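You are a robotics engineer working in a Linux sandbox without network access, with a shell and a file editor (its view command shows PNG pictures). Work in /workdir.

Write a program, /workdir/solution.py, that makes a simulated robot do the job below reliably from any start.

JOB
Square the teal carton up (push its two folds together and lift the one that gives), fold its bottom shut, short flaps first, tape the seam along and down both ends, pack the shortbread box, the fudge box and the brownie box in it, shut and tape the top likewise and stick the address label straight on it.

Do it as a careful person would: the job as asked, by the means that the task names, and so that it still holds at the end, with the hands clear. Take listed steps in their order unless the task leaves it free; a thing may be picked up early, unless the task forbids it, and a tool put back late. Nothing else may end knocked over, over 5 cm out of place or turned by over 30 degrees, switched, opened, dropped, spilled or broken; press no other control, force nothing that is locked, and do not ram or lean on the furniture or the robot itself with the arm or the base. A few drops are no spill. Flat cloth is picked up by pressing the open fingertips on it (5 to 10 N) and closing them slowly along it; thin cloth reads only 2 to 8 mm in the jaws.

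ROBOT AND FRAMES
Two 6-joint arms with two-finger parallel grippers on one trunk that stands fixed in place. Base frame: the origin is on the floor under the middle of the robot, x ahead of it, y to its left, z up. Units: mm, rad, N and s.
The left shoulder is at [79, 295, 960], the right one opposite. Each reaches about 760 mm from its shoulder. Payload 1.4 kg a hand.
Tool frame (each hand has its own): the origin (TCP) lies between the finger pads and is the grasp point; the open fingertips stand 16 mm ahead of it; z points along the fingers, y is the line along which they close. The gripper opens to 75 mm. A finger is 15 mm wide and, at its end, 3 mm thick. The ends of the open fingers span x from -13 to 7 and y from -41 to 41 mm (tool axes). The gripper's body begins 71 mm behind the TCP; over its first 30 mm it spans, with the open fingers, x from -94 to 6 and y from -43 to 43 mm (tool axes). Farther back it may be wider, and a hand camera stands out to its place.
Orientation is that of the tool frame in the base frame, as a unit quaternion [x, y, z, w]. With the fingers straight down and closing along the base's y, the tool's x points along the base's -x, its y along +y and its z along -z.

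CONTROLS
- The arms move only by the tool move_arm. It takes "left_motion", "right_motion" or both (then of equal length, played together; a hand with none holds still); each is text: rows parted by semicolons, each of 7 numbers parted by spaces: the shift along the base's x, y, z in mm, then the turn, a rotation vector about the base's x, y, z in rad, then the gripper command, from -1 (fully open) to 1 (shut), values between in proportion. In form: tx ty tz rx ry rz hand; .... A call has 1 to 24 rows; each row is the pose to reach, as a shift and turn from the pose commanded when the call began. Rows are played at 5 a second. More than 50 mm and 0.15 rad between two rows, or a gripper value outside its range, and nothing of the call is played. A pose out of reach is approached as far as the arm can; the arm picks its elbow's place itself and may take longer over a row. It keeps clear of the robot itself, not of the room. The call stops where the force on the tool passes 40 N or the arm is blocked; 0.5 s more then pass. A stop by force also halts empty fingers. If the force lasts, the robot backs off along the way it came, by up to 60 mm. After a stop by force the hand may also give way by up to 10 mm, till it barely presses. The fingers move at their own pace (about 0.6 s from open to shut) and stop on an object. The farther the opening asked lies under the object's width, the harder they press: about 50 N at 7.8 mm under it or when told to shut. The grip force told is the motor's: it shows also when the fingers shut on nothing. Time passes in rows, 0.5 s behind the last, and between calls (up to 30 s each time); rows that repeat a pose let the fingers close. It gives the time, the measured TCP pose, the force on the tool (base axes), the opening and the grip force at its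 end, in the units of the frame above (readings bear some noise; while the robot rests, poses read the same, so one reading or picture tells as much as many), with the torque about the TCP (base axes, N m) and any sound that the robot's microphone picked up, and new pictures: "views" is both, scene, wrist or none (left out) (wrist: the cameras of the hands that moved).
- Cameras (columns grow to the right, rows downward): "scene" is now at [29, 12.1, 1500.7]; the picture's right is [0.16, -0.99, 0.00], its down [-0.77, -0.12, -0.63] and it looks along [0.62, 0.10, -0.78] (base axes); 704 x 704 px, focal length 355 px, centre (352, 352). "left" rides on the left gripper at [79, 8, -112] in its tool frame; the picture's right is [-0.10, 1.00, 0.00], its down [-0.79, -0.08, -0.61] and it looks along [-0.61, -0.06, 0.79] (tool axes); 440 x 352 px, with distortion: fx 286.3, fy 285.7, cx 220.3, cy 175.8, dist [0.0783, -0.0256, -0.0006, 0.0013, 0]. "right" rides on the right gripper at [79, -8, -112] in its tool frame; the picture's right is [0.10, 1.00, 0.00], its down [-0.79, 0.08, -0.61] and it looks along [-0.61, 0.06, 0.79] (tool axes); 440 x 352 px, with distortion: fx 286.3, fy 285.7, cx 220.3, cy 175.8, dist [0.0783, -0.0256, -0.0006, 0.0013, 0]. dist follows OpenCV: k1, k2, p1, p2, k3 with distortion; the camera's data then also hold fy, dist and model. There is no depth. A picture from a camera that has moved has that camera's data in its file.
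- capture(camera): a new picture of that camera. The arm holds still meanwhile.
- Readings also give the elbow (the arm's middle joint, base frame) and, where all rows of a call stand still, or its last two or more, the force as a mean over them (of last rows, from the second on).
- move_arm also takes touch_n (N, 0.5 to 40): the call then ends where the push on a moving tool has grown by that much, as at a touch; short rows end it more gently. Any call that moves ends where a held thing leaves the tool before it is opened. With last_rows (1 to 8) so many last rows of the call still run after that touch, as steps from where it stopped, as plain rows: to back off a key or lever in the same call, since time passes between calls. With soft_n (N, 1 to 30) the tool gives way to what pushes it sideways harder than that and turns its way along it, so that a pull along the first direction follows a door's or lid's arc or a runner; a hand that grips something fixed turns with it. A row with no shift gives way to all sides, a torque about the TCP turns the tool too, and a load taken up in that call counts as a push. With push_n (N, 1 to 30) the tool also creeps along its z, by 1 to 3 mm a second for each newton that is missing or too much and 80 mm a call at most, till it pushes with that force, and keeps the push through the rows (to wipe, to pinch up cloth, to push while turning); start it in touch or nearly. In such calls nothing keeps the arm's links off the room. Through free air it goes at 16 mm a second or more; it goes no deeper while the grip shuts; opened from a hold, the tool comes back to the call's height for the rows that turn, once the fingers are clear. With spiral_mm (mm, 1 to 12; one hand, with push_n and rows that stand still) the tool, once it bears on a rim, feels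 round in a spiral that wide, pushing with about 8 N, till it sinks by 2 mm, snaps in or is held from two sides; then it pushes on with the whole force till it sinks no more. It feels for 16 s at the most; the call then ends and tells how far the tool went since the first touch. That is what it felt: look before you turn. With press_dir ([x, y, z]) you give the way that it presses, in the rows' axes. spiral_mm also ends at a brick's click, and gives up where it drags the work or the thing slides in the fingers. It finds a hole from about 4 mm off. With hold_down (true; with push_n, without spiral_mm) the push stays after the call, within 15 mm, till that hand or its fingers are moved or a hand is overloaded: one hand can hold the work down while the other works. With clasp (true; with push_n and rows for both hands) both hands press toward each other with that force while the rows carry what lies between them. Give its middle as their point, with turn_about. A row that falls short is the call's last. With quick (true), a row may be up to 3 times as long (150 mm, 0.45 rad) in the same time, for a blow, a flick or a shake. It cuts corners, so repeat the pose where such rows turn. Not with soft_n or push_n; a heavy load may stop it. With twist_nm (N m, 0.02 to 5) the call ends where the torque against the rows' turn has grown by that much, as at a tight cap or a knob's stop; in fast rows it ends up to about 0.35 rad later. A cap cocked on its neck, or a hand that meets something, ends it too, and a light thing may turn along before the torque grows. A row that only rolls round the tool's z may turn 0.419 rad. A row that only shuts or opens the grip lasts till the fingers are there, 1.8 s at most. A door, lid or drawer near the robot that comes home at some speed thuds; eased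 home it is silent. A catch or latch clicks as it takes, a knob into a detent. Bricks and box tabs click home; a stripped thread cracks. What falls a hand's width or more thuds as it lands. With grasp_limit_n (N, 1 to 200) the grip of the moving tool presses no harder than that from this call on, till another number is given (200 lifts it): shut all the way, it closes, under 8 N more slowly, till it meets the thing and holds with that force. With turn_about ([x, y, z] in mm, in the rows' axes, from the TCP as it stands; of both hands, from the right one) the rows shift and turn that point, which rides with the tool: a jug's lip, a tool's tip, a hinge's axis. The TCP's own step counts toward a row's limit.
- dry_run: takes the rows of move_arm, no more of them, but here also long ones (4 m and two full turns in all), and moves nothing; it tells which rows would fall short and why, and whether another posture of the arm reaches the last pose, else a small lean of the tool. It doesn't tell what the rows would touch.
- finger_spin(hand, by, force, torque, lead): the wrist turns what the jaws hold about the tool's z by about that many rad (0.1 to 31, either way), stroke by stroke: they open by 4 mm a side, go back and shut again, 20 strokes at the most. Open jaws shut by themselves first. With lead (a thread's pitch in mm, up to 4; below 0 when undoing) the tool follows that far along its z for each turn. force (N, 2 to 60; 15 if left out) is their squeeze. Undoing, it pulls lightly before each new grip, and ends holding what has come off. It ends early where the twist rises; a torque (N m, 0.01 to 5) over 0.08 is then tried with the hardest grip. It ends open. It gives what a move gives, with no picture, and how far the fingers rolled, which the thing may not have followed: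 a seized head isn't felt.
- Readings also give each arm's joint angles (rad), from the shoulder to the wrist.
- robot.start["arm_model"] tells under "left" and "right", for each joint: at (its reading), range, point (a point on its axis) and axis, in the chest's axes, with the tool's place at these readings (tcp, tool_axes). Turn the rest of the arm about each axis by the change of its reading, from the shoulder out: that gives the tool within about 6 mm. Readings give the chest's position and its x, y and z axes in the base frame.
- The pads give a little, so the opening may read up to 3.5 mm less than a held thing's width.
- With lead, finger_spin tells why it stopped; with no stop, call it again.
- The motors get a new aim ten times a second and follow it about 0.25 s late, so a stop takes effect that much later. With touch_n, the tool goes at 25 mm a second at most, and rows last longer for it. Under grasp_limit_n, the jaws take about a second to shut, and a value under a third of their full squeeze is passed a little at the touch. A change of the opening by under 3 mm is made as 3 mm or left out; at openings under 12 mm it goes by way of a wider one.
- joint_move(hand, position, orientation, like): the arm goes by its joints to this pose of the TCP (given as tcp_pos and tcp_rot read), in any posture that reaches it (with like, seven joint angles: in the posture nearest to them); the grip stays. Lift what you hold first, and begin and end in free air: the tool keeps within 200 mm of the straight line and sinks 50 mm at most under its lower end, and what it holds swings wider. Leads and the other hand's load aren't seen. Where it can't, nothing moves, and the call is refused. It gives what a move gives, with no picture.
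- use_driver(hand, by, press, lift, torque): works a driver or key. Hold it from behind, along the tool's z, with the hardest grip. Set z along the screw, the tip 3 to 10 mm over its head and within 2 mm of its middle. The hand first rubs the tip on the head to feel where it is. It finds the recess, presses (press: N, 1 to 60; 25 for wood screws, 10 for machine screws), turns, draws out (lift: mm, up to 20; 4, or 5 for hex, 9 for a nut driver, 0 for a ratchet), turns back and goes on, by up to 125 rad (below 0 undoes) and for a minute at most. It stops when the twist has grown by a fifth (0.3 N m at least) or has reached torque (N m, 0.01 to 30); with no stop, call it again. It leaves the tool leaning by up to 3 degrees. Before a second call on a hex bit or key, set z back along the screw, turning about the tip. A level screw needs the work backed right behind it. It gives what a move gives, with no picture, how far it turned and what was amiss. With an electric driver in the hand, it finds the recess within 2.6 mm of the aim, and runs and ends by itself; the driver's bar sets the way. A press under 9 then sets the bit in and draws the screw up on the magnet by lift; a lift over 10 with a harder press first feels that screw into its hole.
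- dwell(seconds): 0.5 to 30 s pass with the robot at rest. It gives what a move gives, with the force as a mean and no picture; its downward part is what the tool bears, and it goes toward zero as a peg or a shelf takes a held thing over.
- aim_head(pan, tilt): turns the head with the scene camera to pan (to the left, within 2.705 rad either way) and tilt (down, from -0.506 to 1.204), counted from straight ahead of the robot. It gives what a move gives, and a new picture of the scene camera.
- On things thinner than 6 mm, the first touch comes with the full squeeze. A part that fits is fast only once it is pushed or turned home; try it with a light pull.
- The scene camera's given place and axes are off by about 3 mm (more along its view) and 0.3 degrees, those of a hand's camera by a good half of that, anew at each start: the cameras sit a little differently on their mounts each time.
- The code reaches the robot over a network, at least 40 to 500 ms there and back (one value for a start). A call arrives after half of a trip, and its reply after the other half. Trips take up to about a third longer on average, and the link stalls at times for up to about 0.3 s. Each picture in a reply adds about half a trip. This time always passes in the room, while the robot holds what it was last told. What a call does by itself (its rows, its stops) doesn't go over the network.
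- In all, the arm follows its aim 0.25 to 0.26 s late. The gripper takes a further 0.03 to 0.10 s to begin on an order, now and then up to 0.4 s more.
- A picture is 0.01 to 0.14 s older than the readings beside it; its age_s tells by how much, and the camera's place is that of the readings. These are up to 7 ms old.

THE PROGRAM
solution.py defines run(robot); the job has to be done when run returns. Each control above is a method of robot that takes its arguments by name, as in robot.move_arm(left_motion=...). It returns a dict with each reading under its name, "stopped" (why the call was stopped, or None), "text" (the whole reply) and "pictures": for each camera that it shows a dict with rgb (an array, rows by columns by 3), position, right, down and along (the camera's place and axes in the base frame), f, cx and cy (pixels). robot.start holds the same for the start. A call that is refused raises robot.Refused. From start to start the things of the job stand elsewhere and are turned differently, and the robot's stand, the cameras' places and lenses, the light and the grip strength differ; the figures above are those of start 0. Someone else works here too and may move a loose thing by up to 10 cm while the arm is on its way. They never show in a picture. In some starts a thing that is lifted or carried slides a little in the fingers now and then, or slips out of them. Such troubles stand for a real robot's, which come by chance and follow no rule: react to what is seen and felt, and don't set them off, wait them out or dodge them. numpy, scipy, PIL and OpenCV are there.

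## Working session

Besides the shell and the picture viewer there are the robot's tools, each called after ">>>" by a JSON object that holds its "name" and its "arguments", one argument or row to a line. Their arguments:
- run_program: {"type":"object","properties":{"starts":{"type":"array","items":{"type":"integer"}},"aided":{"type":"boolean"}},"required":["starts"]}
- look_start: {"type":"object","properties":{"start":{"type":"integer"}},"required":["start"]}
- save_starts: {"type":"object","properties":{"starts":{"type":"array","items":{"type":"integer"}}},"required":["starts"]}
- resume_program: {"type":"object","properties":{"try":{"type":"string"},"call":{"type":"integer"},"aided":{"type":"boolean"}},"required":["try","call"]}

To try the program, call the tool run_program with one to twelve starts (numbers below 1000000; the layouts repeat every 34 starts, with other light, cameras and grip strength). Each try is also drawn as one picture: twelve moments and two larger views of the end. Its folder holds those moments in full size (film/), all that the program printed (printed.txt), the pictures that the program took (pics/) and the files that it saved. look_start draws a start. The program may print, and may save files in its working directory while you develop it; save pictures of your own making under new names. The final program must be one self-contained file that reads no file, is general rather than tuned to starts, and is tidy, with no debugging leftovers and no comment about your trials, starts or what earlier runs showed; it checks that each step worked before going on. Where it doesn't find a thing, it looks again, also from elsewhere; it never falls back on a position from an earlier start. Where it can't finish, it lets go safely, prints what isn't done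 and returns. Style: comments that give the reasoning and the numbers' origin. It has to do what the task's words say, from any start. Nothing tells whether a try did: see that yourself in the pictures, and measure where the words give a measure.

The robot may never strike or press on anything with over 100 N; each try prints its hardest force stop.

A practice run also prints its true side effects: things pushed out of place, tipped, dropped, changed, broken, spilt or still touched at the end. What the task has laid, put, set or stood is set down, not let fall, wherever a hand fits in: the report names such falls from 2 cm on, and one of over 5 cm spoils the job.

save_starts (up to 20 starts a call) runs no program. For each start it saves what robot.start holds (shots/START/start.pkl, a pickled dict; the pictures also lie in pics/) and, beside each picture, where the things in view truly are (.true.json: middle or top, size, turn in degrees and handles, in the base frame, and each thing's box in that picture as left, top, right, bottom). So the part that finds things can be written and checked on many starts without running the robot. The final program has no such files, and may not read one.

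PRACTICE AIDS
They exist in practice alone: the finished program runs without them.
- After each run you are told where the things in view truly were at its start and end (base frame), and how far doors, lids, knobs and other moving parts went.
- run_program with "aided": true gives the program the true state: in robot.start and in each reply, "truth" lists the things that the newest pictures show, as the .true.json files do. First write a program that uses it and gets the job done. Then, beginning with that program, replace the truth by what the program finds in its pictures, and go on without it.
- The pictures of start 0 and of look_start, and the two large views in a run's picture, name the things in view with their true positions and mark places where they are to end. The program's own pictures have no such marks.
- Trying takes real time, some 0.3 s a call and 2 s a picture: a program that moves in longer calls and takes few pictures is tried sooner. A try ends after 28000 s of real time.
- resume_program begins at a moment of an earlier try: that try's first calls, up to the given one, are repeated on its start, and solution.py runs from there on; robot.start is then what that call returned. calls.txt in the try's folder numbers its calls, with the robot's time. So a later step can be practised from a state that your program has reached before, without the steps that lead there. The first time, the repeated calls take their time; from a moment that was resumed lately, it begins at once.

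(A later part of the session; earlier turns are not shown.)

```bash
cd /workdir; sed -n 222,300p runs/126_start259/log.txt | cut -c1-260; sed -n 412,424p runs/126_start259/calls.txt | cut -c1-420
```

```text
354 ===== 5 turn the carton over 874.0
354 LAY_DOWN
354    plan_lay_down 46,45,150,20,80,30,46,113,13,95,134,26,31
359    ! stopped in row 24 (left hand): the arm was blocked; the commanded pose is now the measured one
359 PRINT trying again: stopped in row 24 (left hand): the arm was blocked; the commanded pose is now the measured one
359 LET_GO
367   carton 90 0.93 443,-180 y-85 t1 s90 f90,90,90,90 true 449,-188 y-86 t1 s90 f90,90,90,90
367   carton 90 0.61 491,-178 y-86 t2 s90 f90,90,90,90 true 519,-193 y-122 t2 s90 f90,90,90,90
367   carton 90 0.60 443,-181 y-85 t3 s90 f-1,-1,-2,-1 true 556,-254 y-157 t3 s90 f-1,-1,-2,-1
370   carton 12 0.50 443,-174 y-86 t1 s90 f90,90,90,90 true 449,-189 y-86 t1 s90 f90,90,90,90
370   carton 12 0.43 493,-163 y-84 t2 s90 f90,90,90,90 true 437,-189 y-97 t2 s90 f90,90,90,90
370   carton 12 0.67 446,-176 y-84 t3 s90 f1,0,-3,2 true 433,-189 y-90 t3 s90 f1,1,-3,2
373   carton 30 0.93 443,-180 y-85 t1 s90 f90,90,90,90 true 449,-188 y-86 t1 s90 f90,90,90,90
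373 tumbled 443,-180 y-85 t1 s90 f90,90,90,90
373 LAY_DOWN
373    plan_lay_down 93,72,150,20,88,28,52,69,18,96,141,32,30
382   carton 90 0.61 418,-160 y-90 t1 s90 f90,90,90,90 true 393,-177 y-93 t1 s90 f90,90,90,90
382   carton 90 1.00 465,-170 y-89 t2 s90 f90,90,90,90 true 471,-179 y-90 t2 s90 f90,90,90,90
382   carton 90 0.64 417,-169 y-89 t3 s90 f-4,0,-1,4 true 490,-255 y-164 t3 s90 f-4,0,-1,0
385   carton 12 0.99 467,-168 y-88 t2 s90 f90,90,90,90 true 471,-179 y-90 t2 s90 f90,90,90,90
385   carton 12 0.53 412,-181 y-88 t3 s90 f-8,7,5,2 true 452,-179 y-95 t3 s90 f1,1,1,0
385   carton 12 0.31 418,-166 y-92 t1 s90 f90,90,90,90 true 452,-179 y-95 t1 s90 f90,90,90,90
388   carton 30 1.00 465,-170 y-89 t2 s90 f90,90,90,90 true 471,-179 y-90 t2 s90 f90,90,90,90
388 tumbled 465,-170 y-89 t2 s90 f90,90,90,90
388    plan_upright ('right', '16,29,118,39,125,29,53,180,119,22,19', array([-50.  ,  -0.44,   0.23]))
388 STAND_UPRIGHT right
391   hold flap 3.1
393   hold flap 2.5
398   carton 90 0.57 505,-174 y-53 t2 s90 f90,90,90,90 true 398,-291 y-187 t2 s90 f90,90,90,90
398   carton 90 0.94 460,-194 y-53 t3 s90 f1,-2,-1,2 true 464,-201 y-52 t3 s90 f1,-2,1,2
401   carton 12 0.99 463,-192 y-52 t3 s90 f3,-2,-1,2 true 465,-202 y-54 t3 s90 f0,1,1,0
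401   carton 12 0.41 500,-163 y-53 t2 s90 f90,90,90,90 true 440,-217 y121 t2 s90 f90,90,90,90
404   carton 30 0.94 460,-194 y-53 t3 s90 f1,-2,-1,2 true 464,-201 y-52 t3 s90 f1,-2,1,2
404 tumbled 460,-194 y-53 t3 s90 f1,-2,-1,2
404 ===== 6 pack the boxes 1006.8
404 CENTRE
404 PACK_BOX shortbread box
404    plan_pack ((-1, -1), '33,21,50,125,33,78,61,125,38')
407   fit right 20 247,87,-45 1.00 1.00
407 again right shortbread box 247,87,-45 true 260,80,759,-46,0
409   hold shortbread box 49.0
410   hold shortbread box 49.0
411   hold shortbread box 49.0
412   hold shortbread box 49.0
415   carton 30 0.93 460,-194 y-53 t3 s90 f2,-2,-1,2 true 464,-201 y-52 t3 s90 f2,-2,1,2
415 CENTRE
415 PACK_BOX fudge box
415    plan_pack ((1, -1), '-44,-2,40,125,27,70,48,125,36')
415 RELAY fudge box
415    plan_relay (56, 'left', 1, [-7.65, 0.17, -0.38, -0.08], '286,-26,756')
418   fit left 20 431,183,84 1.00 1.00
418 again left fudge box 431,183,84 true 449,171,756,82,0
420    ! stopped in row 5 (left hand): the force on the tool passed its limit at 89 N (the readings are from after the stop); the commanded pose is now the measured one
420 PRINT trying again: stopped in row 5 (left hand): the force on the tool passed its limit at 89 N (the readings are from after the stop); the commanded pose is now the measured one
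420 LET_GO
427   carton 30 0.94 460,-195 y-53 t3 s90 f2,-2,-1,3 true 464,-201 y-52 t3 s90 f2,-2,1,3
430   fit left 30 426,188,82 1.00 1.00
430 locate fudge box 426,188,82 true 444,177,756,81,0
430 PACK_BOX fudge box
430    plan_pack ((1, -1), '-50,0,40,125,27,70,48,125,36')
430 RELAY fudge box
430    plan_relay (77, 'left', 1, [-4.94, 0.3, -0.38, 0.01], '286,-26,756')
432   fit left 20 426,188,82 1.00 1.00
432 again left fudge box 426,188,82 true 444,177,756,81,0
434   hold fudge box 46.5
435   hold fudge box 46.5
438   hold fudge box 46.5
440 again left fudge box 284,-23,-120 true 298,-29,756,-121,0
440    plan_pack ((1, -1), '34,41,44,125,39,81,52,125,37')
444   fit right 20 289,-24,-120 1.00 1.00
444 again right fudge box 289,-24,-120 true 298,-29,756,-121,0
446   hold fudge box 46.2
447   hold fudge box 46.2
448   hold fudge box 46.2
449   hold fudge box 46.2
453   carton 30 0.95 458,-195 y-54 t3 s90 f2,-3,-1,2 true 463,-203 y-54 t3 s90 f2,-3,0,2
453 CENTRE
453 PACK_BOX brownie box
453    plan_pack ((1, 1), '26,49,44,125,24,76,52,125,40')
412 1030.7 s move_arm
413 1035.8 s move_arm
414 1039.2 s move_arm
415 1039.3 s capture
416 1053.3 s move_arm
417 1055.9 s move_arm
418 1056.0 s capture
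419 1057.8 s move_arm
420 1062.9 s move_arm
421 1064.3 s move_arm
422 1065.8 s move_arm
423 1071.8 s move_arm
424 1076.5 s move_arm
```

```bash
cd /workdir; cat v2/b_arms.py
```

```text
# ------------------------------------------------------------------ motion
# The joints are springs with dry friction. Both were measured from the readings:
# a row is commanded beyond its aim by the friction's lag and by the deflection
# that makes the wanted force, so forces need no sensor.

STIFFNESS = vec(80, 80, 80, 10, 10, 10)  # N m / rad
LAG = vec(4.5, 13, 10, 11, 9, 8) / 1000  # rad


class Short(Trouble):
    """A row was not played to its end."""


class Unreachable(Trouble):
    """A move was not begun, since it can't be made."""


class Key:
    """A pose to pass, the jaws' opening there, and the force (N) and torque (N m) to exert.

    weight (N) is what the hand carries besides, at centre in the tool's axes.
    """

    weight, centre = 0.0, ZERO

    def __init__(self, p, R, width=0.0, force=ZERO, torque=ZERO, weight=0.0, centre=ZERO):
        self.p, self.R, self.width = vec(p), R, float(width)
        self.force, self.torque, self.weight, self.centre = vec(force), vec(torque), weight, centre

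    def load(self):
        lift = self.weight * Z
        return np.concatenate([self.force + lift, self.torque + cross(self.R @ self.centre, lift) / 1000])

    def but(self, shift=ZERO, **changes):
        return Key(**{**vars(self), 'p': self.p + shift, **changes})

    def towards(self, other, part):
        mix = {k: v + (getattr(other, k) - v) * part for k, v in vars(self).items() if k != 'R'}
        return Key(R=from_vector(to_vector(other.R @ self.R.T) * part) @ self.R, **mix)


def solve(hand, keys):
    """Joint angles at the keys, those to command for the keys' forces, and the room left to the limits."""
    q, room = inverse(hand, vec([k.p for k in keys]), vec([k.R for k in keys]))
    load = vec([k.load() for k in keys])
    if not load.any():
        return q, q, room
    aim = q + (jacobian(hand, q) @ load[..., None])[..., 0] / STIFFNESS
    # The elbow must not be commanded through the stretched posture, at 0.24 rad.
    limit = np.minimum(np.minimum(aim - RANGE[:, 0], RANGE[:, 1] - aim).min(-1), aim[:, 2] - 0.35)
    return q, aim, np.minimum(room, limit)


class Arms:
    """Both arms, moved in true poses: the readings are corrected by the joints' zero errors."""

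    def __init__(self, robot):
        self.robot = robot
        self.reading = dict(robot.start)
        self.zero = {h: np.zeros(6) for h in HANDS}
        self.bias = {h: np.zeros(6) for h in HANDS}
        self.commanded, self.goal, self.drift = {}, {}, {}
        self.stopped = []  # the hands that were stopped or fell short since they were last at rest
        for hand in HANDS:
            self.restart(hand, self.opening(hand))

    def restart(self, hand, width):
        """Take the measured pose as the commanded one, as the robot does after a stop."""
        R = Rotation.from_quat(self.reading[hand + '_tcp_rot']).as_matrix()
        self.commanded[hand] = vec(self.reading[hand + '_tcp_pos']), R
        self.goal[hand] = Key(*self.pose(hand), width)
        self.drift[hand] = np.zeros(6)

    def resume(self, hand):
        """In free air after a stop: the pose that the robot then took is not told, so it is given a known one."""
        p, R = self.commanded[hand]
        self.stopped = [other for other in self.stopped if other != hand]
        with suppress(self.robot.Refused):
            self.note(self.robot.joint_move(hand=hand, position=p.tolist(), orientation=Rotation.from_matrix(R).as_quat().tolist(),
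                                            like=list(self.reading[hand + '_joint angles'])))

    def note(self, reply):
        self.reading.update(reply)
        return reply

    def read_joints(self, hand):
        j, s = self.reading[hand + '_joint angles'], SIDE[hand]
        return vec(-s * j[0], j[1], j[3], j[4], s * (j[5] - np.pi / 2), -s * j[6])

    def joints(self, hand):
        return self.read_joints(hand) + self.zero[hand]

    def pose(self, hand):
        return forward(hand, self.joints(hand))

    def opening(self, hand):
        return self.reading[hand + '_grip_width']

    def push(self, hand):
        """The force at the fingertips, from how far the joints are sprung; the wrist's tell it best."""
        q, aim, _ = solve(hand, [self.goal[hand]])
        torque = STIFFNESS * (aim[0] - self.joints(hand))
        doubt = STIFFNESS * LAG
        return np.linalg.lstsq(jacobian(hand, q[0])[:, :3] / doubt[:, None], torque / doubt, rcond=None)[0]

    def wait(self, seconds):
        self.note(self.robot.dwell(seconds=seconds))

    def rows(self, hand, keys):
        """TCP poses to command for the keys, and which way each joint's friction then acts."""
        q, aim, room = solve(hand, [self.goal[hand]] + keys)
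        if room[1:].min() < min(room[0], 0) - 0.02:
            raise Unreachable('a pose is out of the %s arm\'s reach' % hand)
        drift = [self.drift[hand]]
        for change in np.diff(q, axis=0):
            drift.append(np.clip(drift[-1] + change / 0.003, -1, 1))
        aim = aim[1:] - self.zero[hand] + self.bias[hand] + vec(drift[1:]) * LAG
        p, R = forward(hand, np.clip(aim, RANGE[:, 0] + 0.01, RANGE[:, 1] - 0.01))
        return p - AHEAD * R[..., 2], R, drift[1:]

    def move(self, step=35.0, options=None, **paths):
        """Take one or both hands through their keys, in step with each other, at most step mm a row."""
        paths = {h: [p] if isinstance(p, Key) else list(p) for h, p in paths.items()}
        count = max(map(len, paths.values()))
        paths = {h: [self.goal[h]] + p + p[-1:] * (count - len(p)) for h, p in paths.items()}
        pieces = np.ones(count)
        for keys in paths.values():
            for i, (a, b) in enumerate(zip(keys, keys[1:])):
                pieces[i] = max(pieces[i], norm(b.p - a.p) / step, norm(to_vector(b.R @ a.R.T)) * 300 / step,
                                norm(b.force - a.force) / 2.5, abs(b.width - a.width) / 20)
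        paths = {h: [a.towards(b, (j + 1) / n) for a, b, n in zip(keys, keys[1:], np.ceil(pieces - 1e-6))
                     for j in range(int(n))] for h, keys in paths.items()}
        rows = {h: list(zip(*self.rows(h, keys), keys)) for h, keys in paths.items()}
        self.keep_within_limits(rows)
        for first in range(0, len(next(iter(rows.values()))), 24):
            self.play({h: r[first:first + 24] for h, r in rows.items()}, options or {})

    def keep_within_limits(self, rows):
        """Halve the rows that would pass move_arm's 50 mm or 0.15 rad."""
        i = 0
        while i < len(next(iter(rows.values()))):
            before = {h: r[i - 1][:2] if i else self.commanded[h] for h, r in rows.items()}
            steps = {h: (r[i][0] - before[h][0], to_vector(r[i][1] @ before[h][1].T)) for h, r in rows.items()}
            if all(norm(shift) < 49 and norm(turn) < 0.148 for shift, turn in steps.values()):
                i += 1
                continue
            for h, (shift, turn) in steps.items():
                rows[h].insert(i, (before[h][0] + shift / 2, from_vector(turn / 2) @ before[h][1]) + rows[h][i][2:])

    def play(self, rows, options):
        motion = {}
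        for hand, part in rows.items():
            p0, R0 = self.commanded[hand]
            lines = [(*(p - p0), *to_vector(R @ R0.T), np.clip(1 - k.width / 37.5, -1, 1)) for p, R, _, k in part]
            motion[hand + '_motion'] = ';'.join(' '.join('%.4f' % v for v in line) for line in lines)
        reply = self.note(self.robot.move_arm(**motion, **options))
        short = re.findall(r'(\w+) hand out of reach.*?row (\d+).*?short by ([\d.]+) mm and ([\d.]+) rad', reply['text'])
        for hand, part in rows.items():
            part = [self.commanded[hand]] + part[:min([int(row) for _, row, *_ in short], default=24)]
            (p0, R0, *_), (p, R, self.drift[hand], self.goal[hand]) = part[-2:]
            # A row that falls short is the call's last, and stays commanded as far as it got.
            turn = to_vector(R0 @ R.T)
            back = min(1, sum((float(mm) + 300 * float(angle)) / (norm(p0 - p) + 300 * norm(turn) + 0.1) for h, _, mm, angle in short if h == hand))
            self.commanded[hand] = p + back * (p0 - p), from_vector(back * turn) @ R
            if reply['stopped']:
                self.restart(hand, self.goal[hand].width)
        if reply['stopped']:
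            self.stopped = list(HANDS)  # a stop also makes the other hand give up its push
            raise Trouble(reply['stopped'])
        if short:
            self.stopped += rows
            raise Short(next(line for line in reply['text'].splitlines() if 'out of reach' in line))

    def jaws(self, hand, width, **options):
        """Open or shut one hand where it is, and give the fingers time to arrive."""
        self.move(options=options, **{hand: [self.goal[hand].but(width=width)] * 3})

    def settle(self, *hands):
        """In free air, take out what the joints still miss of their goal."""
        for hand in hands:
            miss = solve(hand, [self.goal[hand]])[0][0] - self.joints(hand)
            self.bias[hand] = np.clip(self.bias[hand] + 0.7 * miss, -0.03, 0.03)


# ---------------------------------------------------------------- planning

# The robot's column, plate and shoulders, as large as dry_run shows it to take them, less 8 mm.
BODY = [Block((0, 0, 1200), np.eye(3), (110, 110, 700)), Block((0, 0, 849), np.eye(3), (340, 960, 30))] + [
    Block(shoulder(hand), np.eye(3), (120, 110, 200)) for hand in HANDS]


def clearance(balls, blocks, spare=0.0):
    """Least gap between the arm and the blocks, sparing the first mm of the fingers."""
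    keep = BEHIND >= spare
    gaps = [(b.distance(balls[..., keep, :]) - RADII[keep]).min() for b in blocks]
    # A sheet of card may pass between the balls: then there are some close to both of its faces.
    for sheet in (b for b, gap in zip(blocks, gaps[:]) if b.size[2] < 5 and gap < 16):
        local = (balls - sheet.middle) @ sheet.R
        inset = (sheet.size[:2] / 2 - abs(local[..., :2])).min(-1)
        gaps.append(-np.minimum(*[np.where(abs(local[..., 2] - side) < 9, inset, -99).max(-1) for side in (-9, 9)]).max())
    return min(gaps, default=99.0)


def rate(paths, blocks, work=None, spare=20.0, table=True):
    """Margins (mm) of hands' paths: to joint limits (100 mm a rad), things, the work and each other.

    work(i) gives the blocks that are being handled, as they stand at key i.
    """
    margins, aimed = [], []
    for hand, keys in paths.items():
        q, aim, room = solve(hand, keys)
        width = vec([k.width for k in keys])
        balls = arm_balls(hand, q, width)
        margins += [100 * room.min(), clearance(balls, blocks + BODY)]
        if table:
            margins.append((balls[..., 2] - RADII - TABLE)[:, BEHIND >= spare].min() + 10)
        if work:
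            margins.append(min(clearance(b, work(i), spare) for i, b in enumerate(balls)) + 10)
        # The robot keeps its arms apart by their commanded poses, not by the true ones.
        aimed.append((balls, balls if aim is q else arm_balls(hand, aim, width)))
        # It takes an arm for blocked that stays some 120 mm behind its command.
        margins.append(125 - norm(aimed[-1][1] - balls)[:, 0].max())
    if len(aimed) == 2:
        margins.append(min(arm_gap(a, b) for a, b in zip(*aimed)) - 15)
    return vec(margins)


def merit(margins):
    """A soft minimum, so that every narrow margin counts and none beyond some 40 mm does."""
    return -8 * np.logaddexp.reduce(-np.append(margins, 45) / 8)


def best(margins_of, first, low, high, rounds=250):
    """The numbers within bounds that give the widest margins, by a random climb from a first guess."""
    rng = np.random.default_rng(0)
    low, high = vec(low), vec(high)
    x = np.clip(vec(first), low, high)
    top = merit(margins_of(x))
    for i in range(rounds):
        if top > 33:
            break
        width = (high - low) * 0.35 * 0.15 ** (i / rounds) * (rng.random(len(x)) < max(0.4, 1.5 / len(x)))
        trial = np.clip(x + width * rng.standard_normal(len(x)), low, high)
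        value = merit(margins_of(trial)) if width.any() else top
        if value > top:
            x, top = trial, value
    return x, margins_of(x)


def best_of(margins_of, choices, rounds=80, tried=3):
    """The best of several ways, each given as (way, first guess, low, high); the most promising are refined."""
    choices = sorted(choices, key=lambda choice: -merit(margins_of(choice[0], vec(choice[1]))))
    found = []
    for way, *bounds in choices[:tried]:
        found.append((way, *best(lambda v: margins_of(way, v), *bounds, rounds)))
        if merit(found[-1][2]) > 25:
            break
    return max(found, key=lambda plan: merit(plan[2]))


def route(hand, start, goal, blocks, held=None, other=None):
    """Joint angles along a clear way from one key to another, or None.

    held are balls (tool axes: x, y, z, radius) of what the hand carries, other the balls of the other arm.
    """
    (q0, q1), _, _ = solve(hand, [start, goal])
    radii = RADII if held is None else np.r_[RADII, held[:, 3]]

    def gaps(q):
        balls = arm_balls(hand, q, np.full(len(q), max(start.width, goal.width)))
        if held is not None:
            p, R = forward(hand, q)
            balls = np.concatenate([balls, p[:, None] + held[:, :3] @ R.transpose(0, 2, 1)], 1)
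        d = [balls[..., 2] - TABLE] + [b.distance(balls) for b in blocks + BODY]
        if other is not None:
            d.append((cdist(balls.reshape(-1, 3), other) - RADII).min(1).reshape(len(q), -1) - 15)
        return (np.min(d, 0) - radii).min(1), balls

    def through(vias):
        stops = [q0] + vias + [q1]
        counts = [2 + int(abs((b - a) * (550, 550, 400, 300, 250, 200)).max() / 25) for a, b in zip(stops, stops[1:])]
        q = np.vstack([q0] + [np.linspace(a, b, n)[1:] for a, b, n in zip(stops, stops[1:], counts)])
        gap, balls = gaps(q)
        gone = np.r_[0, np.cumsum(norm(np.diff(balls, axis=0)).max(1))]
        # Near its two ends the way may be as narrow as they are.
        spare = gap - np.minimum(30, np.minimum(gap[0] + 0.15 * gone, gap[-1] + 0.15 * (gone[-1] - gone)) - 3)
        return spare.min(), q, gone, vias, spare.argmin(), np.searchsorted(np.cumsum(vec(counts) - 1), spare.argmin())

    def near(key, shift):
        q, room = inverse(hand, key.p + shift, key.R)
        return [q] if room > 0.03 else []

    def varied(q, spread, lift):
        q = q + rng.normal(0, spread, 6) - rng.uniform(0, lift) * vec(0, 1, 0, 0, 0, 0)
        return np.clip(q, np.maximum(RANGE[:, 0] + 0.1, (-9, -9, 0.6, -9, -9, -9)), RANGE[:, 1] - 0.1)

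    rng = np.random.default_rng(1)
    tries = [[]] + [near(start, h * Z) + near(goal, h * Z) for h in (60, 130)]
    tries += [near(start, -h * start.R[:, 2]) + near(goal, -h * goal.R[:, 2]) for h in (50, 100)]
    found = None
    for i in range(400):
        if i < len(tries):
            vias = tries[i]
        elif i < 70:
            ends = [near(k, rng.normal(0, 35, 3) + rng.uniform(0, 90) * Z - rng.uniform(0, 70) * k.R[:, 2]) for k in (start, goal)]
            vias = ends[0] + [varied((q0 + q1) / 2, 0.25, 0.6)] * (rng.random() < 0.6) + ends[1]
        else:  # the best way so far is bent where it is narrowest
            _, q, _, vias, narrowest, leg = found
            size = rng.uniform(0.03, 0.25)
            vias = vias[:leg] + [varied(q[narrowest], size, size)] + vias[leg:]
            if len(vias) > 1 and rng.random() < len(vias) / 6:
                del vias[rng.choice([k for k in (leg - 1, leg + 1) if 0 <= k < len(vias)])]
        way = through(vias)
        if found is None or way[0] > found[0]:
            found = way
        if found[0] >= -i / 40:
            break
    return found[1:3] if found[0] > -14 else None


def travel(arms, blocks, held=None, step=42.0, **goals):
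    """Take hands through free air to their goals: together where they keep apart, else one by one."""
    held = held or {}

    def balls(hand, key):
        return arm_balls(hand, solve(hand, [key])[0], vec([key.width]))[0]

    def keys(hand, way, count=None):
        q, gone = way
        count = count or 1 + int(gone[-1] / step)
        parts = np.arange(1, count + 1) / count
        p, R = forward(hand, np.column_stack([np.interp(parts * gone[-1], gone, j) for j in q.T]))
        return [arms.goal[hand].towards(goals[hand], f).but(p=a, R=b) for f, a, b in zip(parts, p, R)]

    if len(goals) == 2:
        ways = {h: route(h, arms.goal[h], goals[h], blocks, held.get(h)) for h in HANDS}
        if all(ways.values()) and not held:
            count = 1 + int(max(w[1][-1] for w in ways.values()) / step)
            paths = {h: keys(h, ways[h], count) for h in HANDS}
            gap = [arm_gap(*([balls(h, paths[h][i])] for h in HANDS)) for i in range(count)]
            if min(gap) > min(40, gap[0] - 3, gap[-1] - 3):
                return arms.move(step=49, **paths)
    for order in (list(goals), list(goals)[::-1])[:len(goals)]:
        now, ways = dict(arms.goal), {}
        for hand in order:
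            other = HANDS[hand == 'left']
            ways[hand] = route(hand, now[hand], goals[hand], blocks, held.get(hand), balls(other, now[other]))
            now[hand] = goals[hand]
        if all(ways.values()) and (len(goals) == 1 or arm_gap([balls(order[0], goals[order[0]])], [balls(order[1], arms.goal[order[1]])]) > 15):
            for hand in order:
                arms.move(step=49, **{hand: keys(hand, ways[hand])})
            return None
    raise Unreachable('no clear way for the arm')
```

```bash
cd /workdir; sed -n 1,470p v2/h_job.py
```

```text
# ----------------------------------------------------------------- the job

# At rest the hands are out to the sides, and the scene camera sees the whole table.
REST = {hand: Key(*forward(hand, vec(1.15 * SIDE[hand], -0.1, 1.7, 1.1, 0, 0))) for hand in HANDS}
UNKNOWN = Block((600, 0, TABLE + 45), np.eye(3), (800, 1600, 90))  # whatever may lie on the table


class Job:
    def __init__(self, robot):
        self.arms = Arms(robot)
        self.eyes = Eyes(self.arms)
        BOXES.update({name: sorted(size, reverse=True) for name, size in BOXES.items()})  # at first they all lie flat
        self.edge = self.corner = self.c = self.flat = self.station = self.gun_home = self.gun_work = None
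        self.view = None  # the scene camera's last one with the hands at rest
        self.keep_clear = []  # where no box may lie
        self.places = {}  # x, y and yaw of what lies on the table
        self.packed = {}  # toward which end of the carton each box lies
        self.carried = {}  # for a hand that has lifted a box or the gun: its name and the grip's key

    # ---- moving about

    def things(self, *but):
        return [leaflets(self.edge)] + [b for name, place in self.places.items() if name not in but for b in solid(name, place)]

    def blocks(self, *but):
        return self.things(*but) + self.c.blocks()

    def park(self, *hands, blocks=()):
        goals = {hand: REST[hand] for hand in hands or HANDS if norm(self.arms.goal[hand].p - REST[hand].p) > 1}
        if goals:
            travel(self.arms, self.blocks() + list(blocks), **goals)
        for hand in set(hands or HANDS) & set(self.arms.stopped):
            self.arms.resume(hand)

    def reach(self, blocks=None, held=None, **goals):
        """Take hands to their keys, with the other one at rest."""
        for hand in set(HANDS) - set(goals):
            self.park(hand)
        travel(self.arms, blocks or self.blocks(), held, **goals)
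        self.arms.settle(*goals)

    def put_back(self, hand):
        """What is in the jaws is set down where it was taken."""
        name, grip = self.carried[hand]
        held = gun_held() if name == 'tape gun' else box_held(box_at(name, *self.places[name]), grip)
        travel(self.arms, self.blocks(name), {hand: held}, **{hand: grip.but(70 * Z)})
        self.arms.move(10, **{hand: [grip.but(10 * Z), grip, grip.but(weight=0)]})
        free = grip.but(weight=0, width=min(75, self.arms.opening(hand) + 26))
        del self.carried[hand]
        self.arms.move(20, **{hand: [free] * 3 + [free.but(90 * Z)]})

    def let_go(self):
        """What is still in the jaws is put back; empty hands relax, open and draw back by the first way that is free."""
        arms = self.arms
        for hand in HANDS:
            for _ in range(3):
                with suppress(Trouble):
                    if hand in self.carried:
                        arms.move(**{hand: [arms.goal[hand].but(width=0)] * 7})
                        if arms.opening(hand) < 15:
                            del self.carried[hand]
                        else:
                            self.put_back(hand)
            if hand in self.carried:
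                raise Trouble('the %s could not be put back' % self.carried[hand][0])
            if norm(arms.goal[hand].p - REST[hand].p) > 1:
                key = Key(*arms.pose(hand), min(75, arms.opening(hand) + 25))
                try:
                    arms.move(12, **{hand: [key] * 3})
                except Trouble:  # where the robot aims now is in doubt
                    arms.restart(hand, key.width)
                    arms.resume(hand)
                for way in [part * unit(way) for part in (60, 30) for way in (Z / 2 - key.R[:, 2], Z, -key.R[:, 2], X + Z)]:
                    with suppress(Trouble):
                        arms.move(12, **{hand: key.but(way)})
                        break

    def attempt(self, step, *args, look=None, tries=4):
        """A step that went wrong is begun anew, after a fresh look."""
        for turn in range(tries):
            try:
                if turn:
                    self.let_go()
                    (look or self.see_carton)()
                return step(*args)
            except Trouble as trouble:
                if turn == tries - 1:
                    raise
                print('trying again:', trouble)

    def hold(self, hand, width, what, askew=0):
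        """Check that the jaws have shut on something so thick; the pads give by up to 3.5 mm."""
        if not max(width - 6, 1) < self.arms.opening(hand) < width + 3 + askew:
            raise Trouble('the %s is not in the jaws' % what)

    # ---- looking

    def look_at(self, x, y, height, distance, avoid=(), blocks=()):
        at, blocks = vec(x, y, TABLE + height), self.blocks() + [UNKNOWN, *blocks]
        hand, key = plan_look(at, distance, blocks, self.c.blocks() if self.c.turns and height < 100 else [], avoid)
        self.reach(blocks, **{hand: key})
        return self.eyes.look(hand)

    def locate(self, name):
        """The scene camera suggests where a thing lies, and a hand's camera confirms it; else that one searches the table.

        Glare may wash a thing out or fake one, so a doubtful sight counts only if one from elsewhere agrees.
        """
        height, size = LOOKS[name][2:4]
        last = [(self.places.pop(name), 0.5)] if name in self.places else []
        self.park(blocks=[UNKNOWN])
        guesses, sights = find(self.eyes.look(), name, self.edge, 0)[:3] + last, []
        sweep = [(self.edge + x, y) for x in (320, 80, 200) for y in (-190, -20, 150, -360, -530)]
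        for _ in range(40):
            guesses = [g for g in guesses if sum(norm((place - g[0])[:2]) < 30 for place, *_ in sights) < (3 if g[1] > 0.4 else 1)]
            guesses.sort(key=lambda g: g[1])
            with suppress(Short, Unreachable):
                if guesses:
                    guess = guesses.pop()[0]
                    earlier = [sight for sight in sights if norm((sight[0] - guess)[:2]) < 30]
                    view = self.look_at(*guess[:2], height, 200 + 1.2 * size, [eye for *_, eye in earlier])
                    place, share = confirm(view, name, guess)
                    agreeing = [(good, other) for other, good, _ in earlier if min(good, share) > 0.4 and norm((other - place)[:2]) < 8]
                    if share > 0.7 or agreeing:
                        self.places[name] = max(agreeing + [(share, place)], key=lambda sight: sight[0])[1]
                        return
                    sights.append((place if share > 0.4 else guess, share, view.eye))
                    guesses += [(place, share)] * bool(share > 0.4) + find(view, name, self.edge)[:1]
                elif sweep:
                    guesses = find(self.look_at(*sweep.pop(0), height, 330), name, self.edge, 0)[:1]
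        place, share, _ = max(sights, key=lambda sight: sight[1], default=(None, 0, None))
        if share < 0.45:
            raise Trouble('the %s was not found' % name)
        self.places[name] = place

    def look_again(self, hand, name, span=20, turn=0.15):
        """From just before the grip, where the arm's errors are nearly those of the grip itself."""
        model, view = handle_parts if name == 'tape gun' else LOOKS[name][0], self.eyes.look(hand)
        place, share = fit(view, model, self.places[name], span, turn)
        # Glare may wash out most of a thing, but the rest would hardly fit just there by chance.
        if share < (0.25 if norm((place - self.places[name])[:2]) < 12 else 0.45):
            raise Trouble('the %s has moved' % name)
        self.places[name] = place

    def watch(self, view):
        """Someone else may move a loose thing: one that shows better elsewhere is located anew, and a box put out of the way."""
        for name in [name for name in (*BOXES, 'tape gun') if name in self.places]:
            model, here = LOOKS[name][0], self.places[name]
            there, share = fit(view, model, here, 110, 0.5)
            if norm((there - here)[:2]) > 20 and share * view.coverage(model(*there)) > max(0.3, fit(view, model, here, 10, 0.1)[1] + 0.2):
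                self.places[name] = there
                self.locate(name)
                if name in BOXES:
                    self.clear_away(name, self.keep_clear)
                else:
                    self.gun_to_work()
                self.park()
                return True
        return False

    def see_carton(self, *states):
        """Find the carton near where it should be, in the one of these states that fits best."""
        states = states or [self.c]
        self.park(blocks=[b for c in states for b in c.blocks()])
        self.view = view = self.eyes.look()
        for span, turn in ((30, 0.2), (140, 0.7)):
            c, share = likeliest(view, states, span, turn)
            if share > 0.65:
                break
        if share < 0.5:
            self.c = states[0]
            raise Trouble('the carton does not look as it should')
        self.c = c
        return self.see_carton() if self.watch(view) else view

    def carton_unmoved(self):
        if has_moved(self.c, self.view, self.eyes.look()):
            raise Trouble('the carton has moved')

    def find_flat(self):
        travel(self.arms, [UNKNOWN], **REST)
        self.view = view = self.eyes.look()
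        self.edge = table_edge(view)
        found = find(view, 'carton', self.edge)
        if not found or found[0][1] < 0.5:
            raise Trouble('the flat carton was not found')
        self.c = flat_at(*found[0][0])
        return view

    def calibrate(self, views, blocks, near):
        """The hands are read up to 6 degrees off; their cameras' views of the flat carton tell by how much."""
        for hand in HANDS:
            for key in calibration_keys(hand, self.c, blocks, near):
                self.reach(blocks, **{hand: key})
                views.append(self.eyes.look(hand))
        self.park(blocks=blocks)
        self.carton_unmoved()
        self.c, shares = self.eyes.calibrate(views, self.c)
        views[1:] = [view for view, share in zip(views[1:], shares[1:]) if share > 0.3]
        if min(sum(view.camera == hand for view in views) for hand in HANDS) < 3:
            raise Trouble('the hands\' cameras disagree')

    def survey(self):
        self.arms.robot.aim_head(pan=-0.1, tilt=1.0)
        views = [self.find_flat()]
        self.calibrate(views, self.things() + [UNKNOWN], False)
        for place, _ in find(views[0], 'tray', self.edge)[:1]:
            self.places['tray'] = place
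        for name in ('label', *BOXES, 'tape gun'):
            self.locate(name)
        self.calibrate(views, self.blocks(), True)
        self.see_carton()
        self.choose_places()

    def choose_places(self):
        """The carton's places, standing and flat, and the gun's; each of them keeps 290 mm from the gun's."""
        def gun_place(carton_y, *flats):
            return work_place(gun, carton_y - 290, [leaflets(self.edge)] + disc((*self.station[:2], TABLE), 150, 400), flats)
        gun = self.places['tape gun']
        self.corner = vec(self.edge, gun[1] - 100)  # the table goes on for at least 115 mm beyond the gun
        self.choose_station(-np.inf)
        gun_y = gun_place(self.station[1] - 5)[1]
        self.choose_station(gun_y)
        self.flat = self.flat_place(gun_y)
        self.gun_work = gun_place(min(gun_y + 290, self.flat.middle[1]), self.flat)

    def choose_station(self, gun_y):
        """The standing carton keeps off the leaflet, the label's feeder and the gun's nose.

        Where that brings it nearer to the robot it also goes to the right, so that the gun passes the robot's body.
        """
        x = min(max(self.edge + 145, STATION[0]), self.edge + DEPTH - 144)
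        feeder = solid('label', self.places['label'])[0]
        for y in np.linspace(STATION[1] - 2 * max(0, STATION[0] - x), -190, 9):  # the left hand reaches no farther
            if Carton(0, 0, best_yaw(x, y), 3, np.pi / 2).moved_to(vec(x, y)).body().gap(feeder) > 45:
                break
        y = max(y, gun_y + 300)
        self.station = vec(x, y, best_yaw(x, y))

    def flat_place(self, gun_y):
        """Where both hands get at the flat carton: square to the table, or turned so that the left hand passes the label's feeder."""
        (x, y, _), feeder = self.station, solid('label', self.places['label'])
        things, found = [leaflets(self.edge), *feeder], []
        for yaw, far_corner in ((-90, 142), (-80, 168), (-71, 188)):
            for aside in np.arange(max(gun_y + 290, y - 75, -235), -280, -5):
                flat = flat_at(min(x, 475, self.edge + DEPTH - far_corner), aside, rad(yaw))
                if footprint(flat).gap(feeder[0]) > 12:
                    break
            found.append((min(plan_swing(with_flap(flat, RAISED), things)[2].min(), plan_pry(flat, things)[1].min() - 3), flat))
            if found[-1][0] > 10:
                break
        return max(found, key=lambda rated: rated[0])[1]

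    # ---- making room

    def flat_stages(self, to):
        start, end = [vec(*c.middle[:2], c.yaw) for c in (self.c, to)]
        return [flat_at(*place) for place in np.linspace(start, end, 5)]

    def slide_flat(self, to):
        """Both hands press on the flat carton and draw it along, till the joints' readings show that they have gone the whole way."""
        arms, paths = self.arms, plan_slide(self.flat_stages(to), self.things())[0]

        def both(keys_of):
            arms.move(8, **{hand: keys_of(i, paths[hand]) for i, hand in enumerate(HANDS)})

        def tips():
            return vec([arms.pose(hand)[0] * (1, 1, 0) for hand in HANDS])
        self.reach(**{hand: keys[0].but(45 * Z, force=ZERO) for hand, keys in paths.items()})
        self.carton_unmoved()
        both(lambda i, keys: [keys[0].but(force=ZERO), keys[0]])
        ways = vec([keys[-1].p - keys[0].p for keys in paths.values()])
        goals, pulls = tips() + ways, 0.5 * SLIDE_N * ways / np.maximum(norm(ways), 10)[:, None]  # card rubs with half of the load
        both(lambda i, keys: [key.but(force=key.force + pulls[i]) for key in keys[1:]])
        for _ in range(4):
            misses = goals - tips()
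            if norm(misses).max() < 7:
                break
            pulls = pulls + 0.1 * misses
            both(lambda i, keys: [keys[-1].but(force=keys[-1].force + pulls[i])] * 2)
        misses = goals - tips()
        both(lambda i, keys: [keys[-1].but(up * Z - misses[i], force=part * keys[-1].force) for up, part in ((0, 1), (0, 0), (40, 0))])
        self.see_carton(to.but(flaps=self.c.flaps))

    def draw_nearer(self, name):
        """A box beyond the jaws' reach is raked toward the robot."""
        hand, v, _ = plan_rake(box_at(name, *self.places[name]), self.things(name))
        self.reach(**{hand: rake_keys(box_at(name, *self.places[name]), *v)[0]})
        self.look_again(hand, name)
        self.arms.move(6, **{hand: rake_keys(box_at(name, *self.places[name]), *v)[1:]})
        self.places[name] -= 40 * X
        self.locate(name)

    def grab(self, hand, name, grip_of):
        """Take a box with 15 N, which doesn't dent it, and lift it just clear of the others."""
        self.reach(**{hand: grip_of(box_at(name, *self.places[name])).but(50 * Z)})
        self.look_again(hand, name)
        grip = grip_of(box_at(name, *self.places[name]))
        self.arms.move(10, **{hand: [grip.but(40 * Z), grip]})
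        self.arms.move(options=dict(grasp_limit_n=15), **{hand: [grip.but(width=0)] * 7})
        length, width, height = BOXES[name]
        if -4 < self.arms.opening(hand) - height < 3:
            BOXES[name] = length, height, width
            raise Trouble('the %s has rolled onto its side' % name)
        self.hold(hand, width, name, askew=6)  # while it rubs on the table, it may not turn square into the jaws
        self.carried[hand] = [name, grip.but(width=0, weight=1.0)]
        self.arms.move(12, **{hand: grip.but(40 * Z, width=0, weight=1.0)})
        self.hold(hand, width, name)

    def relay(self, name, keep_clear):
        """Put a box out of the way, if possible where the right hand can take it for packing."""
        blocks, standing = self.blocks(name), Carton(0, 0, self.station[2], 3, np.pi / 2).moved_to(self.station)
        plan = plan_relay(box_at(name, *self.places[name]), name, blocks, self.things(name) + standing.blocks(), self.corner, keep_clear)
        if not plan:
            return self.draw_nearer(name)
        _, hand, way, v, spot = plan
        self.grab(hand, name, lambda box: pick_key(box, way, *v))
        put = box_key(spot, way, *v[:2]).but(weight=1.0)
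        travel(self.arms, blocks, {hand: box_held(spot, put)}, **{hand: put.but(45 * Z)})
        self.arms.move(8, **{hand: [put, put.but(weight=0, force=-Z)]})
        self.hold(hand, BOXES[name][1], name)
        free = put.but(weight=0, width=75)
        self.carried.clear()
        self.arms.move(15, **{hand: [free] * 4 + [free.but(45 * Z)]})
        self.places[name] = vec(*spot.middle[:2], azimuth(spot.R[:, 0]))
        return self.look_again(hand, name, 35, 0.4)

    def meets(self, name, blocks):
        box = box_at(name, *self.places[name])
        outline = vec([box.at(x, y, 0) for x in np.linspace(-0.5, 0.5, 4) * box.size[0] for y in (-26, 26)]) * (1, 1, 0) + TABLE * Z
        return any(b.distance(outline).min() < 4 for b in blocks)

    def clear_away(self, name, blocks):
        for _ in range(5):
            self.attempt(lambda: self.meets(name, blocks) and self.relay(name, blocks), look=lambda: self.locate(name))

    def gun_room(self, to):
        """What the gun sweeps on its way there."""
        return [b for place in np.linspace(self.places['tape gun'], to, 4) for b in solid('tape gun', place)]

    def make_room(self):
        """The gun makes way, the flat carton is laid where both hands get at it, and no box stays where that is going to move."""
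        (x, y, _), flat = self.station, self.flat
        # The hands need room to the left of the flat carton and in front of it; behind the standing one they don't reach.
        self.keep_clear = disc((x, y, TABLE), 165, 200) + self.gun_room(self.gun_work) + [
            Block(flat.middle, flat.R, (425, 270, 200)), Block(flat.middle - 150 * flat.R[:, 1], flat.R, (220, 130, 200)),
            Block((x + 150, y, TABLE), np.eye(3), (300, 320, 200))]
        self.gun_to_work()
        slides = 0
        for _ in range(12):
            # With each slide that falls short, less will do.
            laid = norm(self.c.middle - flat.middle) < 12 + 5 * slides and abs(self.c.yaw - flat.yaw) < rad(4 + 2 * slides)
            swept = [] if laid else [footprint(c) for c in self.flat_stages(flat)[1:]]
            in_way = [name for name in BOXES if self.meets(name, swept or self.keep_clear)]
            if in_way:
                self.clear_away(in_way[0], swept + self.keep_clear)
                self.see_carton()
            elif swept:
                self.attempt(self.slide_flat, flat)
                slides += 1
            else:
                return
        raise Trouble('there is no room for the carton')

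    # ---- squaring up

    def pry_flap(self):
        """Under the edge of the upper bottom flap there is a gap of 5 mm: the lower finger feels for it and hooks in."""
        arms, c = self.arms, with_flap(self.c, 0)
        keys, _, side = plan_pry(c, self.things())
        self.reach(**{hand: k[0] for hand, k in keys.items()})
        seen, share = fit_carton(self.eyes.look('right'), self.c, 15, 0.05)
        if share < 0.5:
            raise Trouble('the carton has moved')
        c = with_flap(seen, 0)
        keys = plan_pry(c, self.things(), [side])[0]
        R, ahead, edge = keys['right'][0].R, c.R[:, 1], flap_edge(c, 0)

        def low(p, force=ZERO, width=PRY_WIDTH):
            return lower_finger(p, R, width, force)

        def tip():
            return arms.pose('right')[0] - low(ZERO).p
        hold, top = keys['left'][1], edge + 12 * ahead + CARD * Z
        arms.move(20, left=hold.but(10 * Z, force=ZERO), right=low(top + 12 * Z))
        arms.move(6, left=hold, right=[low(top), low(top - 5 * Z, -Z)])
        # The flap's face gives the height. Rubbing on the table the finger would jam, so it creeps up to the gap in the air, steered by the readings.
        level = tip()[2] - 7
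        aim = (edge - RUN_UP * ahead) * (1, 1, 0) + (level + 2) * Z
        arms.move(10, right=[low(tip() + 10 * Z), low(aim + 16 * Z), low(aim + 2 * Z)])
        for _ in range(5):
            aim[2] += np.clip(0.8 * (level - tip()[2]), -2, 3)
            aim = aim + 2 * ahead
            arms.move(right=[low(aim)] * 2)
        arms.move(4, right=low(aim + 15 * ahead))
        hooked = tip()
        up = level - TABLE - 6
        arms.move(5, right=[low(hooked, 2 * ahead), low(hooked + 3 * Z, 2.5 * ahead + Z)])
        # The pad clings to the edge. Wedging it deeper would shove the carton, so it lifts till the flap takes a set.
        # The edge recedes by about a quarter of its rise; a finger that doesn't follow is sliding off, and pushes harder.
        way, harder = unit(Z + 0.5 * ahead), 0.5
        for _ in range(12):
            before = tip()
            angle = np.arcsin(np.clip(((before - hooked)[2] - 5) / FLAP, 0, 1))
            if angle > rad(31):
                break
            arms.move(right=[low(before + 4 * way, np.clip(arms.push('right') @ way + 1, 2.5, 8) * way + harder * ahead)] * 2)
            harder = np.clip(harder + 0.5 * (tip() - before) @ (Z / 4 - ahead), 0, 3)
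        if arms.push('right') @ way < 2:
            raise Trouble('the finger slipped off the flap')
        arms.wait(4)
        shift = np.clip((tip() - flap_edge(c, angle)) @ ahead - 5, -8, 20) * ahead + (up - 2) * Z
        inside = [low(shift + flap_edge(c, rad(10)) + depth * R[:, 2]) for depth in (4, 17)]
        shutting = [low(shift + flap_edge(c, rad(20)) + 18 * R[:, 2], 2 * way, width) for width in (PRY_WIDTH, 18, 4)]
        bend, further, loose, away = [k.but(shift) for k in keys['right'][4:]]
        arms.move(6, right=inside)
        arms.move(6, dict(grasp_limit_n=45), right=shutting + [bend] * 4)
        self.hold('right', CARD + 4, 'flap')
        # Held bent for some seconds, the flap stays up by itself.
        arms.move(10, right=further)
        arms.wait(6)
        off = hold.but(force=ZERO)
        arms.move(12, right=[loose.but(width=0)] * 2 + [loose] * 2 + [away])
        arms.move(12, left=[off, off.but(40 * Z)])
        self.see_carton(with_flap(c, RAISED), with_flap(c, RAISED / 2))
        if -self.c.flaps[BOTTOM, 'back'] < ENOUGH:
            raise Trouble('the flap did not stay up')

    def swing(self):
        """The left hand pushes its fold toward the other one, which the right hand lifts by the flap next to it."""
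        arms = self.arms
        if self.c.shear < rad(15) and -self.c.flaps[BOTTOM, 'back'] < ENOUGH:
            self.pry_flap()
        c = self.c
        swing, side, _ = plan_swing(c, self.things())
        keys, entry, (dip, skew) = swing_keys(c, swing, side), entry_keys(c, *swing[3:5], side), swing[3:5]
        first = keys['left'][0].but(force=ZERO)
        self.reach(left=first.but(40 * Z), right=entry[0])
        self.carton_unmoved()
        arms.move(8, left=[first.but(10 * Z), first, first.but(force=-6 * Z * (c.shear < rad(15)))])
        arms.move(10, dict(grasp_limit_n=45), right=entry[1:] + entry[-1:] * 4)
        self.hold('right', CARD + 2, 'flap')
        arms.move(10, **keys)
        self.hold('right', CARD, 'flap')
        # The folds spring back, so they are bent well past square and held there.
        self.c = c = swing_stages(with_flap(c, 0), swing)[-1]
        keys, off = overbend_keys(c, dip, skew, side), arms.goal['left'].but(force=ZERO)
        arms.move(10, left=off, right=keys[0])
        arms.move(left=[off.but(10 * Z - 45 * off.R[:, 2]), off.but(60 * Z - 130 * off.R[:, 2])])
        self.park('left')
        arms.move(10, right=keys[1:])
        arms.wait(8)
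        self.c = c = c.but(shear=np.pi / 2)
        key = flap_key(c, dip, skew, side)
        arms.move(10, right=key)
        self.hold('right', CARD, 'flap')
        if fit_carton(self.eyes.look(), with_flap(c, dip), 40, 0.3)[1] < 0.3:
            arms.move(10, right=entry[-1].but(10 * Z))
            raise Trouble('the carton did not open')
        self.stand(key, dip, skew, side)

    def square(self):
        def look():
            """A carton that has left the jaws may lie more or less open, or stand already."""
            lying = self.c.but(turns=0, yaw=-np.pi / 2 if self.c.turns else self.c.yaw, flaps=None)
            states = [with_flap(lying.but(shear=rad(shear)), RAISED) for shear in (2, 25, 45, 65, 85)] + [lying.but(shear=rad(2))]
            self.see_tumbled(*[c.moved_to(self.c.middle) for c in states + [lying.but(turns=1, shear=rad(85), yaw=self.station[2])]])
            if self.c.shear < rad(20):
```

```bash
cd /workdir; cat v2/g_pack.py; python3 tmp/lk.py 126_start259 1 3 0 0 440 352 418 432; ls runs/126_start259 | head -80
```

```text
# ----------------------------------------------------------------- packing

SLOTS = {'shortbread box': (28, 39, rad(14)), 'fudge box': (47, -24, 0), 'brownie box': (52, -24, 0)}
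GRIP_DEPTH = 14.0  # fingertips under a box's top: any deeper and the wrist would come between the flaps


def box_key(box, way, along, pitch, width=0.0, depth=None):
    """The jaws across a box, so far from its middle; way says toward which end the camera points."""
    ahead, up = way * box.R[:, 0], box.R[:, 2]
    R = axes(ahead * np.sin(pitch) - up * np.cos(pitch), x=ahead)
    return Key(box.middle + along * ahead + (box.size[2] / 2 - (depth or box.size[2] - 13)) * up, R, width)


def box_held(box, key):
    """Balls that cover a box in the hand."""
    points = [box.at(x, y, 0) for x in np.linspace(-1, 1, 4) * (box.size[0] / 2 - 12) for y in (-12, 12)]
    return np.column_stack([(points - key.p) @ key.R, np.full(8, box.size[2] / 2)])


def slot(c, name, end):
    """A box's place in the carton. All lie flat, since the short flaps are bent down to 38 mm over the floor.

    The fingers thicken by 16 degrees, so the first box is leant to get it near the far wall.
    """
    along, across, lean = SLOTS[name]
    length, size = c.R[:, 0], vec(BOXES[name])
    middle = c.middle + end * along * length + across * cross(Z, length)
    middle[2] = TABLE + 2 * CARD + size[2] / 2 + 25 * lean + 1
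    return Block(middle, spin(2, c.yaw) @ spin(0, lean), size)


def pack_keys(c, name, end, out, pitch):
    """Down between the flaps, the fingertips so far out from the carton's middle toward the camera's side."""
    place, length, width = slot(c, name, end), c.R[:, 0], cross(Z, c.R[:, 0])
    key = pack_grip(place, name, end, out, pitch, 0)
    lengthwise, across = [((c.middle - place.middle) @ a) * a for a in (length, width)]
    entry = from_vector(rad(16) * length) @ spin(2, c.yaw) @ place.R.T @ key.R  # the wrist can't point straight down so high
    return [key.but(178 * Z + 0.4 * lengthwise + 0.7 * across, R=entry), key.but(120 * Z + 0.1 * lengthwise + 0.6 * across),
            key.but(85 * Z + 0.5 * across), key.but(50 * Z), key]


def pack_grip(box, name, way, out, pitch, width=75.0):
    return box_key(box, way, out - SLOTS[name][0], pitch, width, GRIP_DEPTH)


def plan_pack(c, box, name, ends, things):
    def margins(way, v):
        grip = pack_grip(box, name, way[0], *v)
        return np.r_[rate({'right': [grip, grip.but(45 * Z)]}, things + c.blocks()),
                     rate({'right': pack_keys(c, name, way[1], *v)[::2]}, things), 40 - abs(v[0] - 40)]
    return best_of(margins, [((take, end), [40, 0.27], [36, 0.22], [50, 0.36]) for take in (1, -1) for end in ends], 25)


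def pick_key(box, way, along, pitch, skew, lean):
    """A far box is taken askew; it turns into the jaws as they shut."""
    key = box_key(box, way, along, pitch, 75)
    return key.but(R=spin(2, skew) @ from_vector(lean * box.R[:, 0]) @ key.R)


def plan_pick(hand, box, things):
    """The best grip on a box, as nearly square as reach allows."""
    def margins(way, v):
        grip = pick_key(box, way, *v)
        room = rate({hand: [grip, grip.but(50 * Z)]}, things, spare=60) - (7, 0, 0, 0)  # a second look may put the box farther off
        return np.r_[room, 45 - 15 * abs(v[1]), 45 - 2 * abs(v[0] - 12 * v[1])]
    for skew, lean in ((0, 0), (0.2, 0), (0.38, 0.08)):
        choices = [(way, [12 * pitch, pitch, s, t], [-18, -0.87, -skew, -lean], [18, 0.7, skew, lean])
                   for way in (1, -1) for pitch in (-0.8, -0.3, 0.3, 0.7) for s in {-skew, skew} for t in {-lean, lean}]
        plan = best_of(margins, choices, 40, 2)
        if plan[2].min() > 15:
            break
    return plan


def rake_keys(box, turn, dip):
    """The fingertips reach just over a box's far edge; their slanting backs then wedge it along."""
    ahead = box.R[:, 1] * np.sign(box.R[0, 1])
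    z = heading(azimuth(ahead) + turn, dip)
    R = axes(z, y=cross(Z, z))
    edge = box.middle + box.size[1] / 2 * ahead + box.size[2] / 2 * Z - 7 * R[:, 0]
    way = (-20, 45, 0), (8, 8, 0), (7, -8, 1), (-10, -12, 1.5), (-45, -12, 1.5), (-30, 5, 0), (-30, 45, 0)
    return [Key(edge + x * ahead + z * Z, R, max(0, 30 - 60 * abs(turn)), force * R[:, 0]) for x, z, force in way]


def plan_rake(box, things):
    def margins(hand, v):
        return np.r_[rate({hand: rake_keys(box, *v)[:5:2]}, things, spare=25) + (0, 15, 0, 0), 30 * v[1], 30 - 30 * abs(v[0])]
    return best_of(margins, [(hand, [-0.3 * SIDE[hand], 0.6], [-0.6, 0.5], [0.6, 1.2]) for hand in HANDS], 60)


def room_at(hand, keys, blocks):
    """For each of many keys, the least margin of the open hand there and 45 mm higher."""
    margins = []
    for up in (0, 45):
        q, room = inverse(hand, vec([k.p for k in keys]) + up * Z, vec([k.R for k in keys]))
        balls = arm_balls(hand, q, np.full(len(q), 75.0))
        margins += [100 * room] + [(b.distance(balls) - RADII).min(1) for b in blocks + BODY]
    return np.min(margins, 0)


def plan_spot(box, name, hand, grip, now, later, corner, keep_clear):
    """Where to put a box down among the blocks that are there now; if possible where it can later be taken for packing."""
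    spots = [Block((x, y, box.middle[2]), spin(2, yaw), box.size) for x in np.arange(corner[0] + 30, 660, 20)
             for y in np.arange(corner[1] + 40, 330, 20) for yaw in rad(np.arange(0, 360, 20))]
    outline = vec([[spot.at(x, y, 0) for x in np.linspace(-0.5, 0.5, 4) * box.size[0] for y in (-26, 26)] for spot in spots])
    room = np.min([b.distance(outline).min(1) - 8 for b in now + keep_clear] + [(outline[..., :2] - corner).min((1, 2)) + 10], 0)
    spots, room = [s for s, r in zip(spots, room) if r > 0], room[room > 0]
    put = np.minimum(room + 4, room_at(hand, [box_key(spot, *grip) for spot in spots], now))
    take = np.maximum(*[room_at('right', [pack_grip(spot, name, way, 40, 0.25) for spot in spots], later) for way in (1, -1)])
    worth = np.minimum(put, 25) + 5 * np.minimum(put - 8, 0) + np.clip(take, -30, 25) + 0.02 * np.minimum(room, 80)
    return spots[worth.argmax()], worth.max()


def plan_relay(box, name, now, *where):
    """Hand, grip and new place for a box; None if neither hand gets hold of it."""
    plans = []
    for hand in HANDS:
        way, v, margin = plan_pick(hand, box, now)
        if margin.min() > 0:
            spot, worth = plan_spot(box, name, hand, (way, *v[:2]), now, *where)
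            plans.append((worth + 2 * min(margin.min(), 20), hand, way, v, spot))
    return max(plans, key=lambda plan: plan[0], default=None)
calls.txt
film
film.png
log.txt
look_0003.pkl
look_0005.pkl
look_0008.pkl
look_0010.pkl
look_0012.pkl
look_0015.pkl
look_0017.pkl
look_0020.pkl
look_0022.pkl
look_0024.pkl
look_0025.pkl
look_0028.pkl
look_0031.pkl
look_0034.pkl
look_0037.pkl
look_0039.pkl
look_0041.pkl
look_0043.pkl
look_0045.pkl
look_0047.pkl
look_0050.pkl
look_0052.pkl
look_0055.pkl
look_0058.pkl
look_0062.pkl
look_0065.pkl
look_0068.pkl
look_0071.pkl
look_0073.pkl
look_0074.pkl
look_0076.pkl
look_0083.pkl
look_0090.pkl
look_0093.pkl
look_0096.pkl
look_0106.pkl
look_0109.pkl
look_0139.pkl
look_0141.pkl
look_0152.pkl
look_0158.pkl
look_0160.pkl
look_0165.pkl
look_0167.pkl
look_0177.pkl
look_0179.pkl
look_0189.pkl
look_0192.pkl
look_0208.pkl
look_0210.pkl
look_0215.pkl
look_0217.pkl
look_0227.pkl
look_0230.pkl
look_0240.pkl
look_0242.pkl
look_0250.pkl
look_0254.pkl
look_0297.pkl
look_0299.pkl
look_0307.pkl
look_0311.pkl
look_0354.pkl
look_0357.pkl
look_0367.pkl
look_0370.pkl
look_0373.pkl
look_0375.pkl
look_0382.pkl
look_0385.pkl
look_0388.pkl
look_0390.pkl
look_0398.pkl
look_0401.pkl
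look_0404.pkl
look_0407.pkl
```

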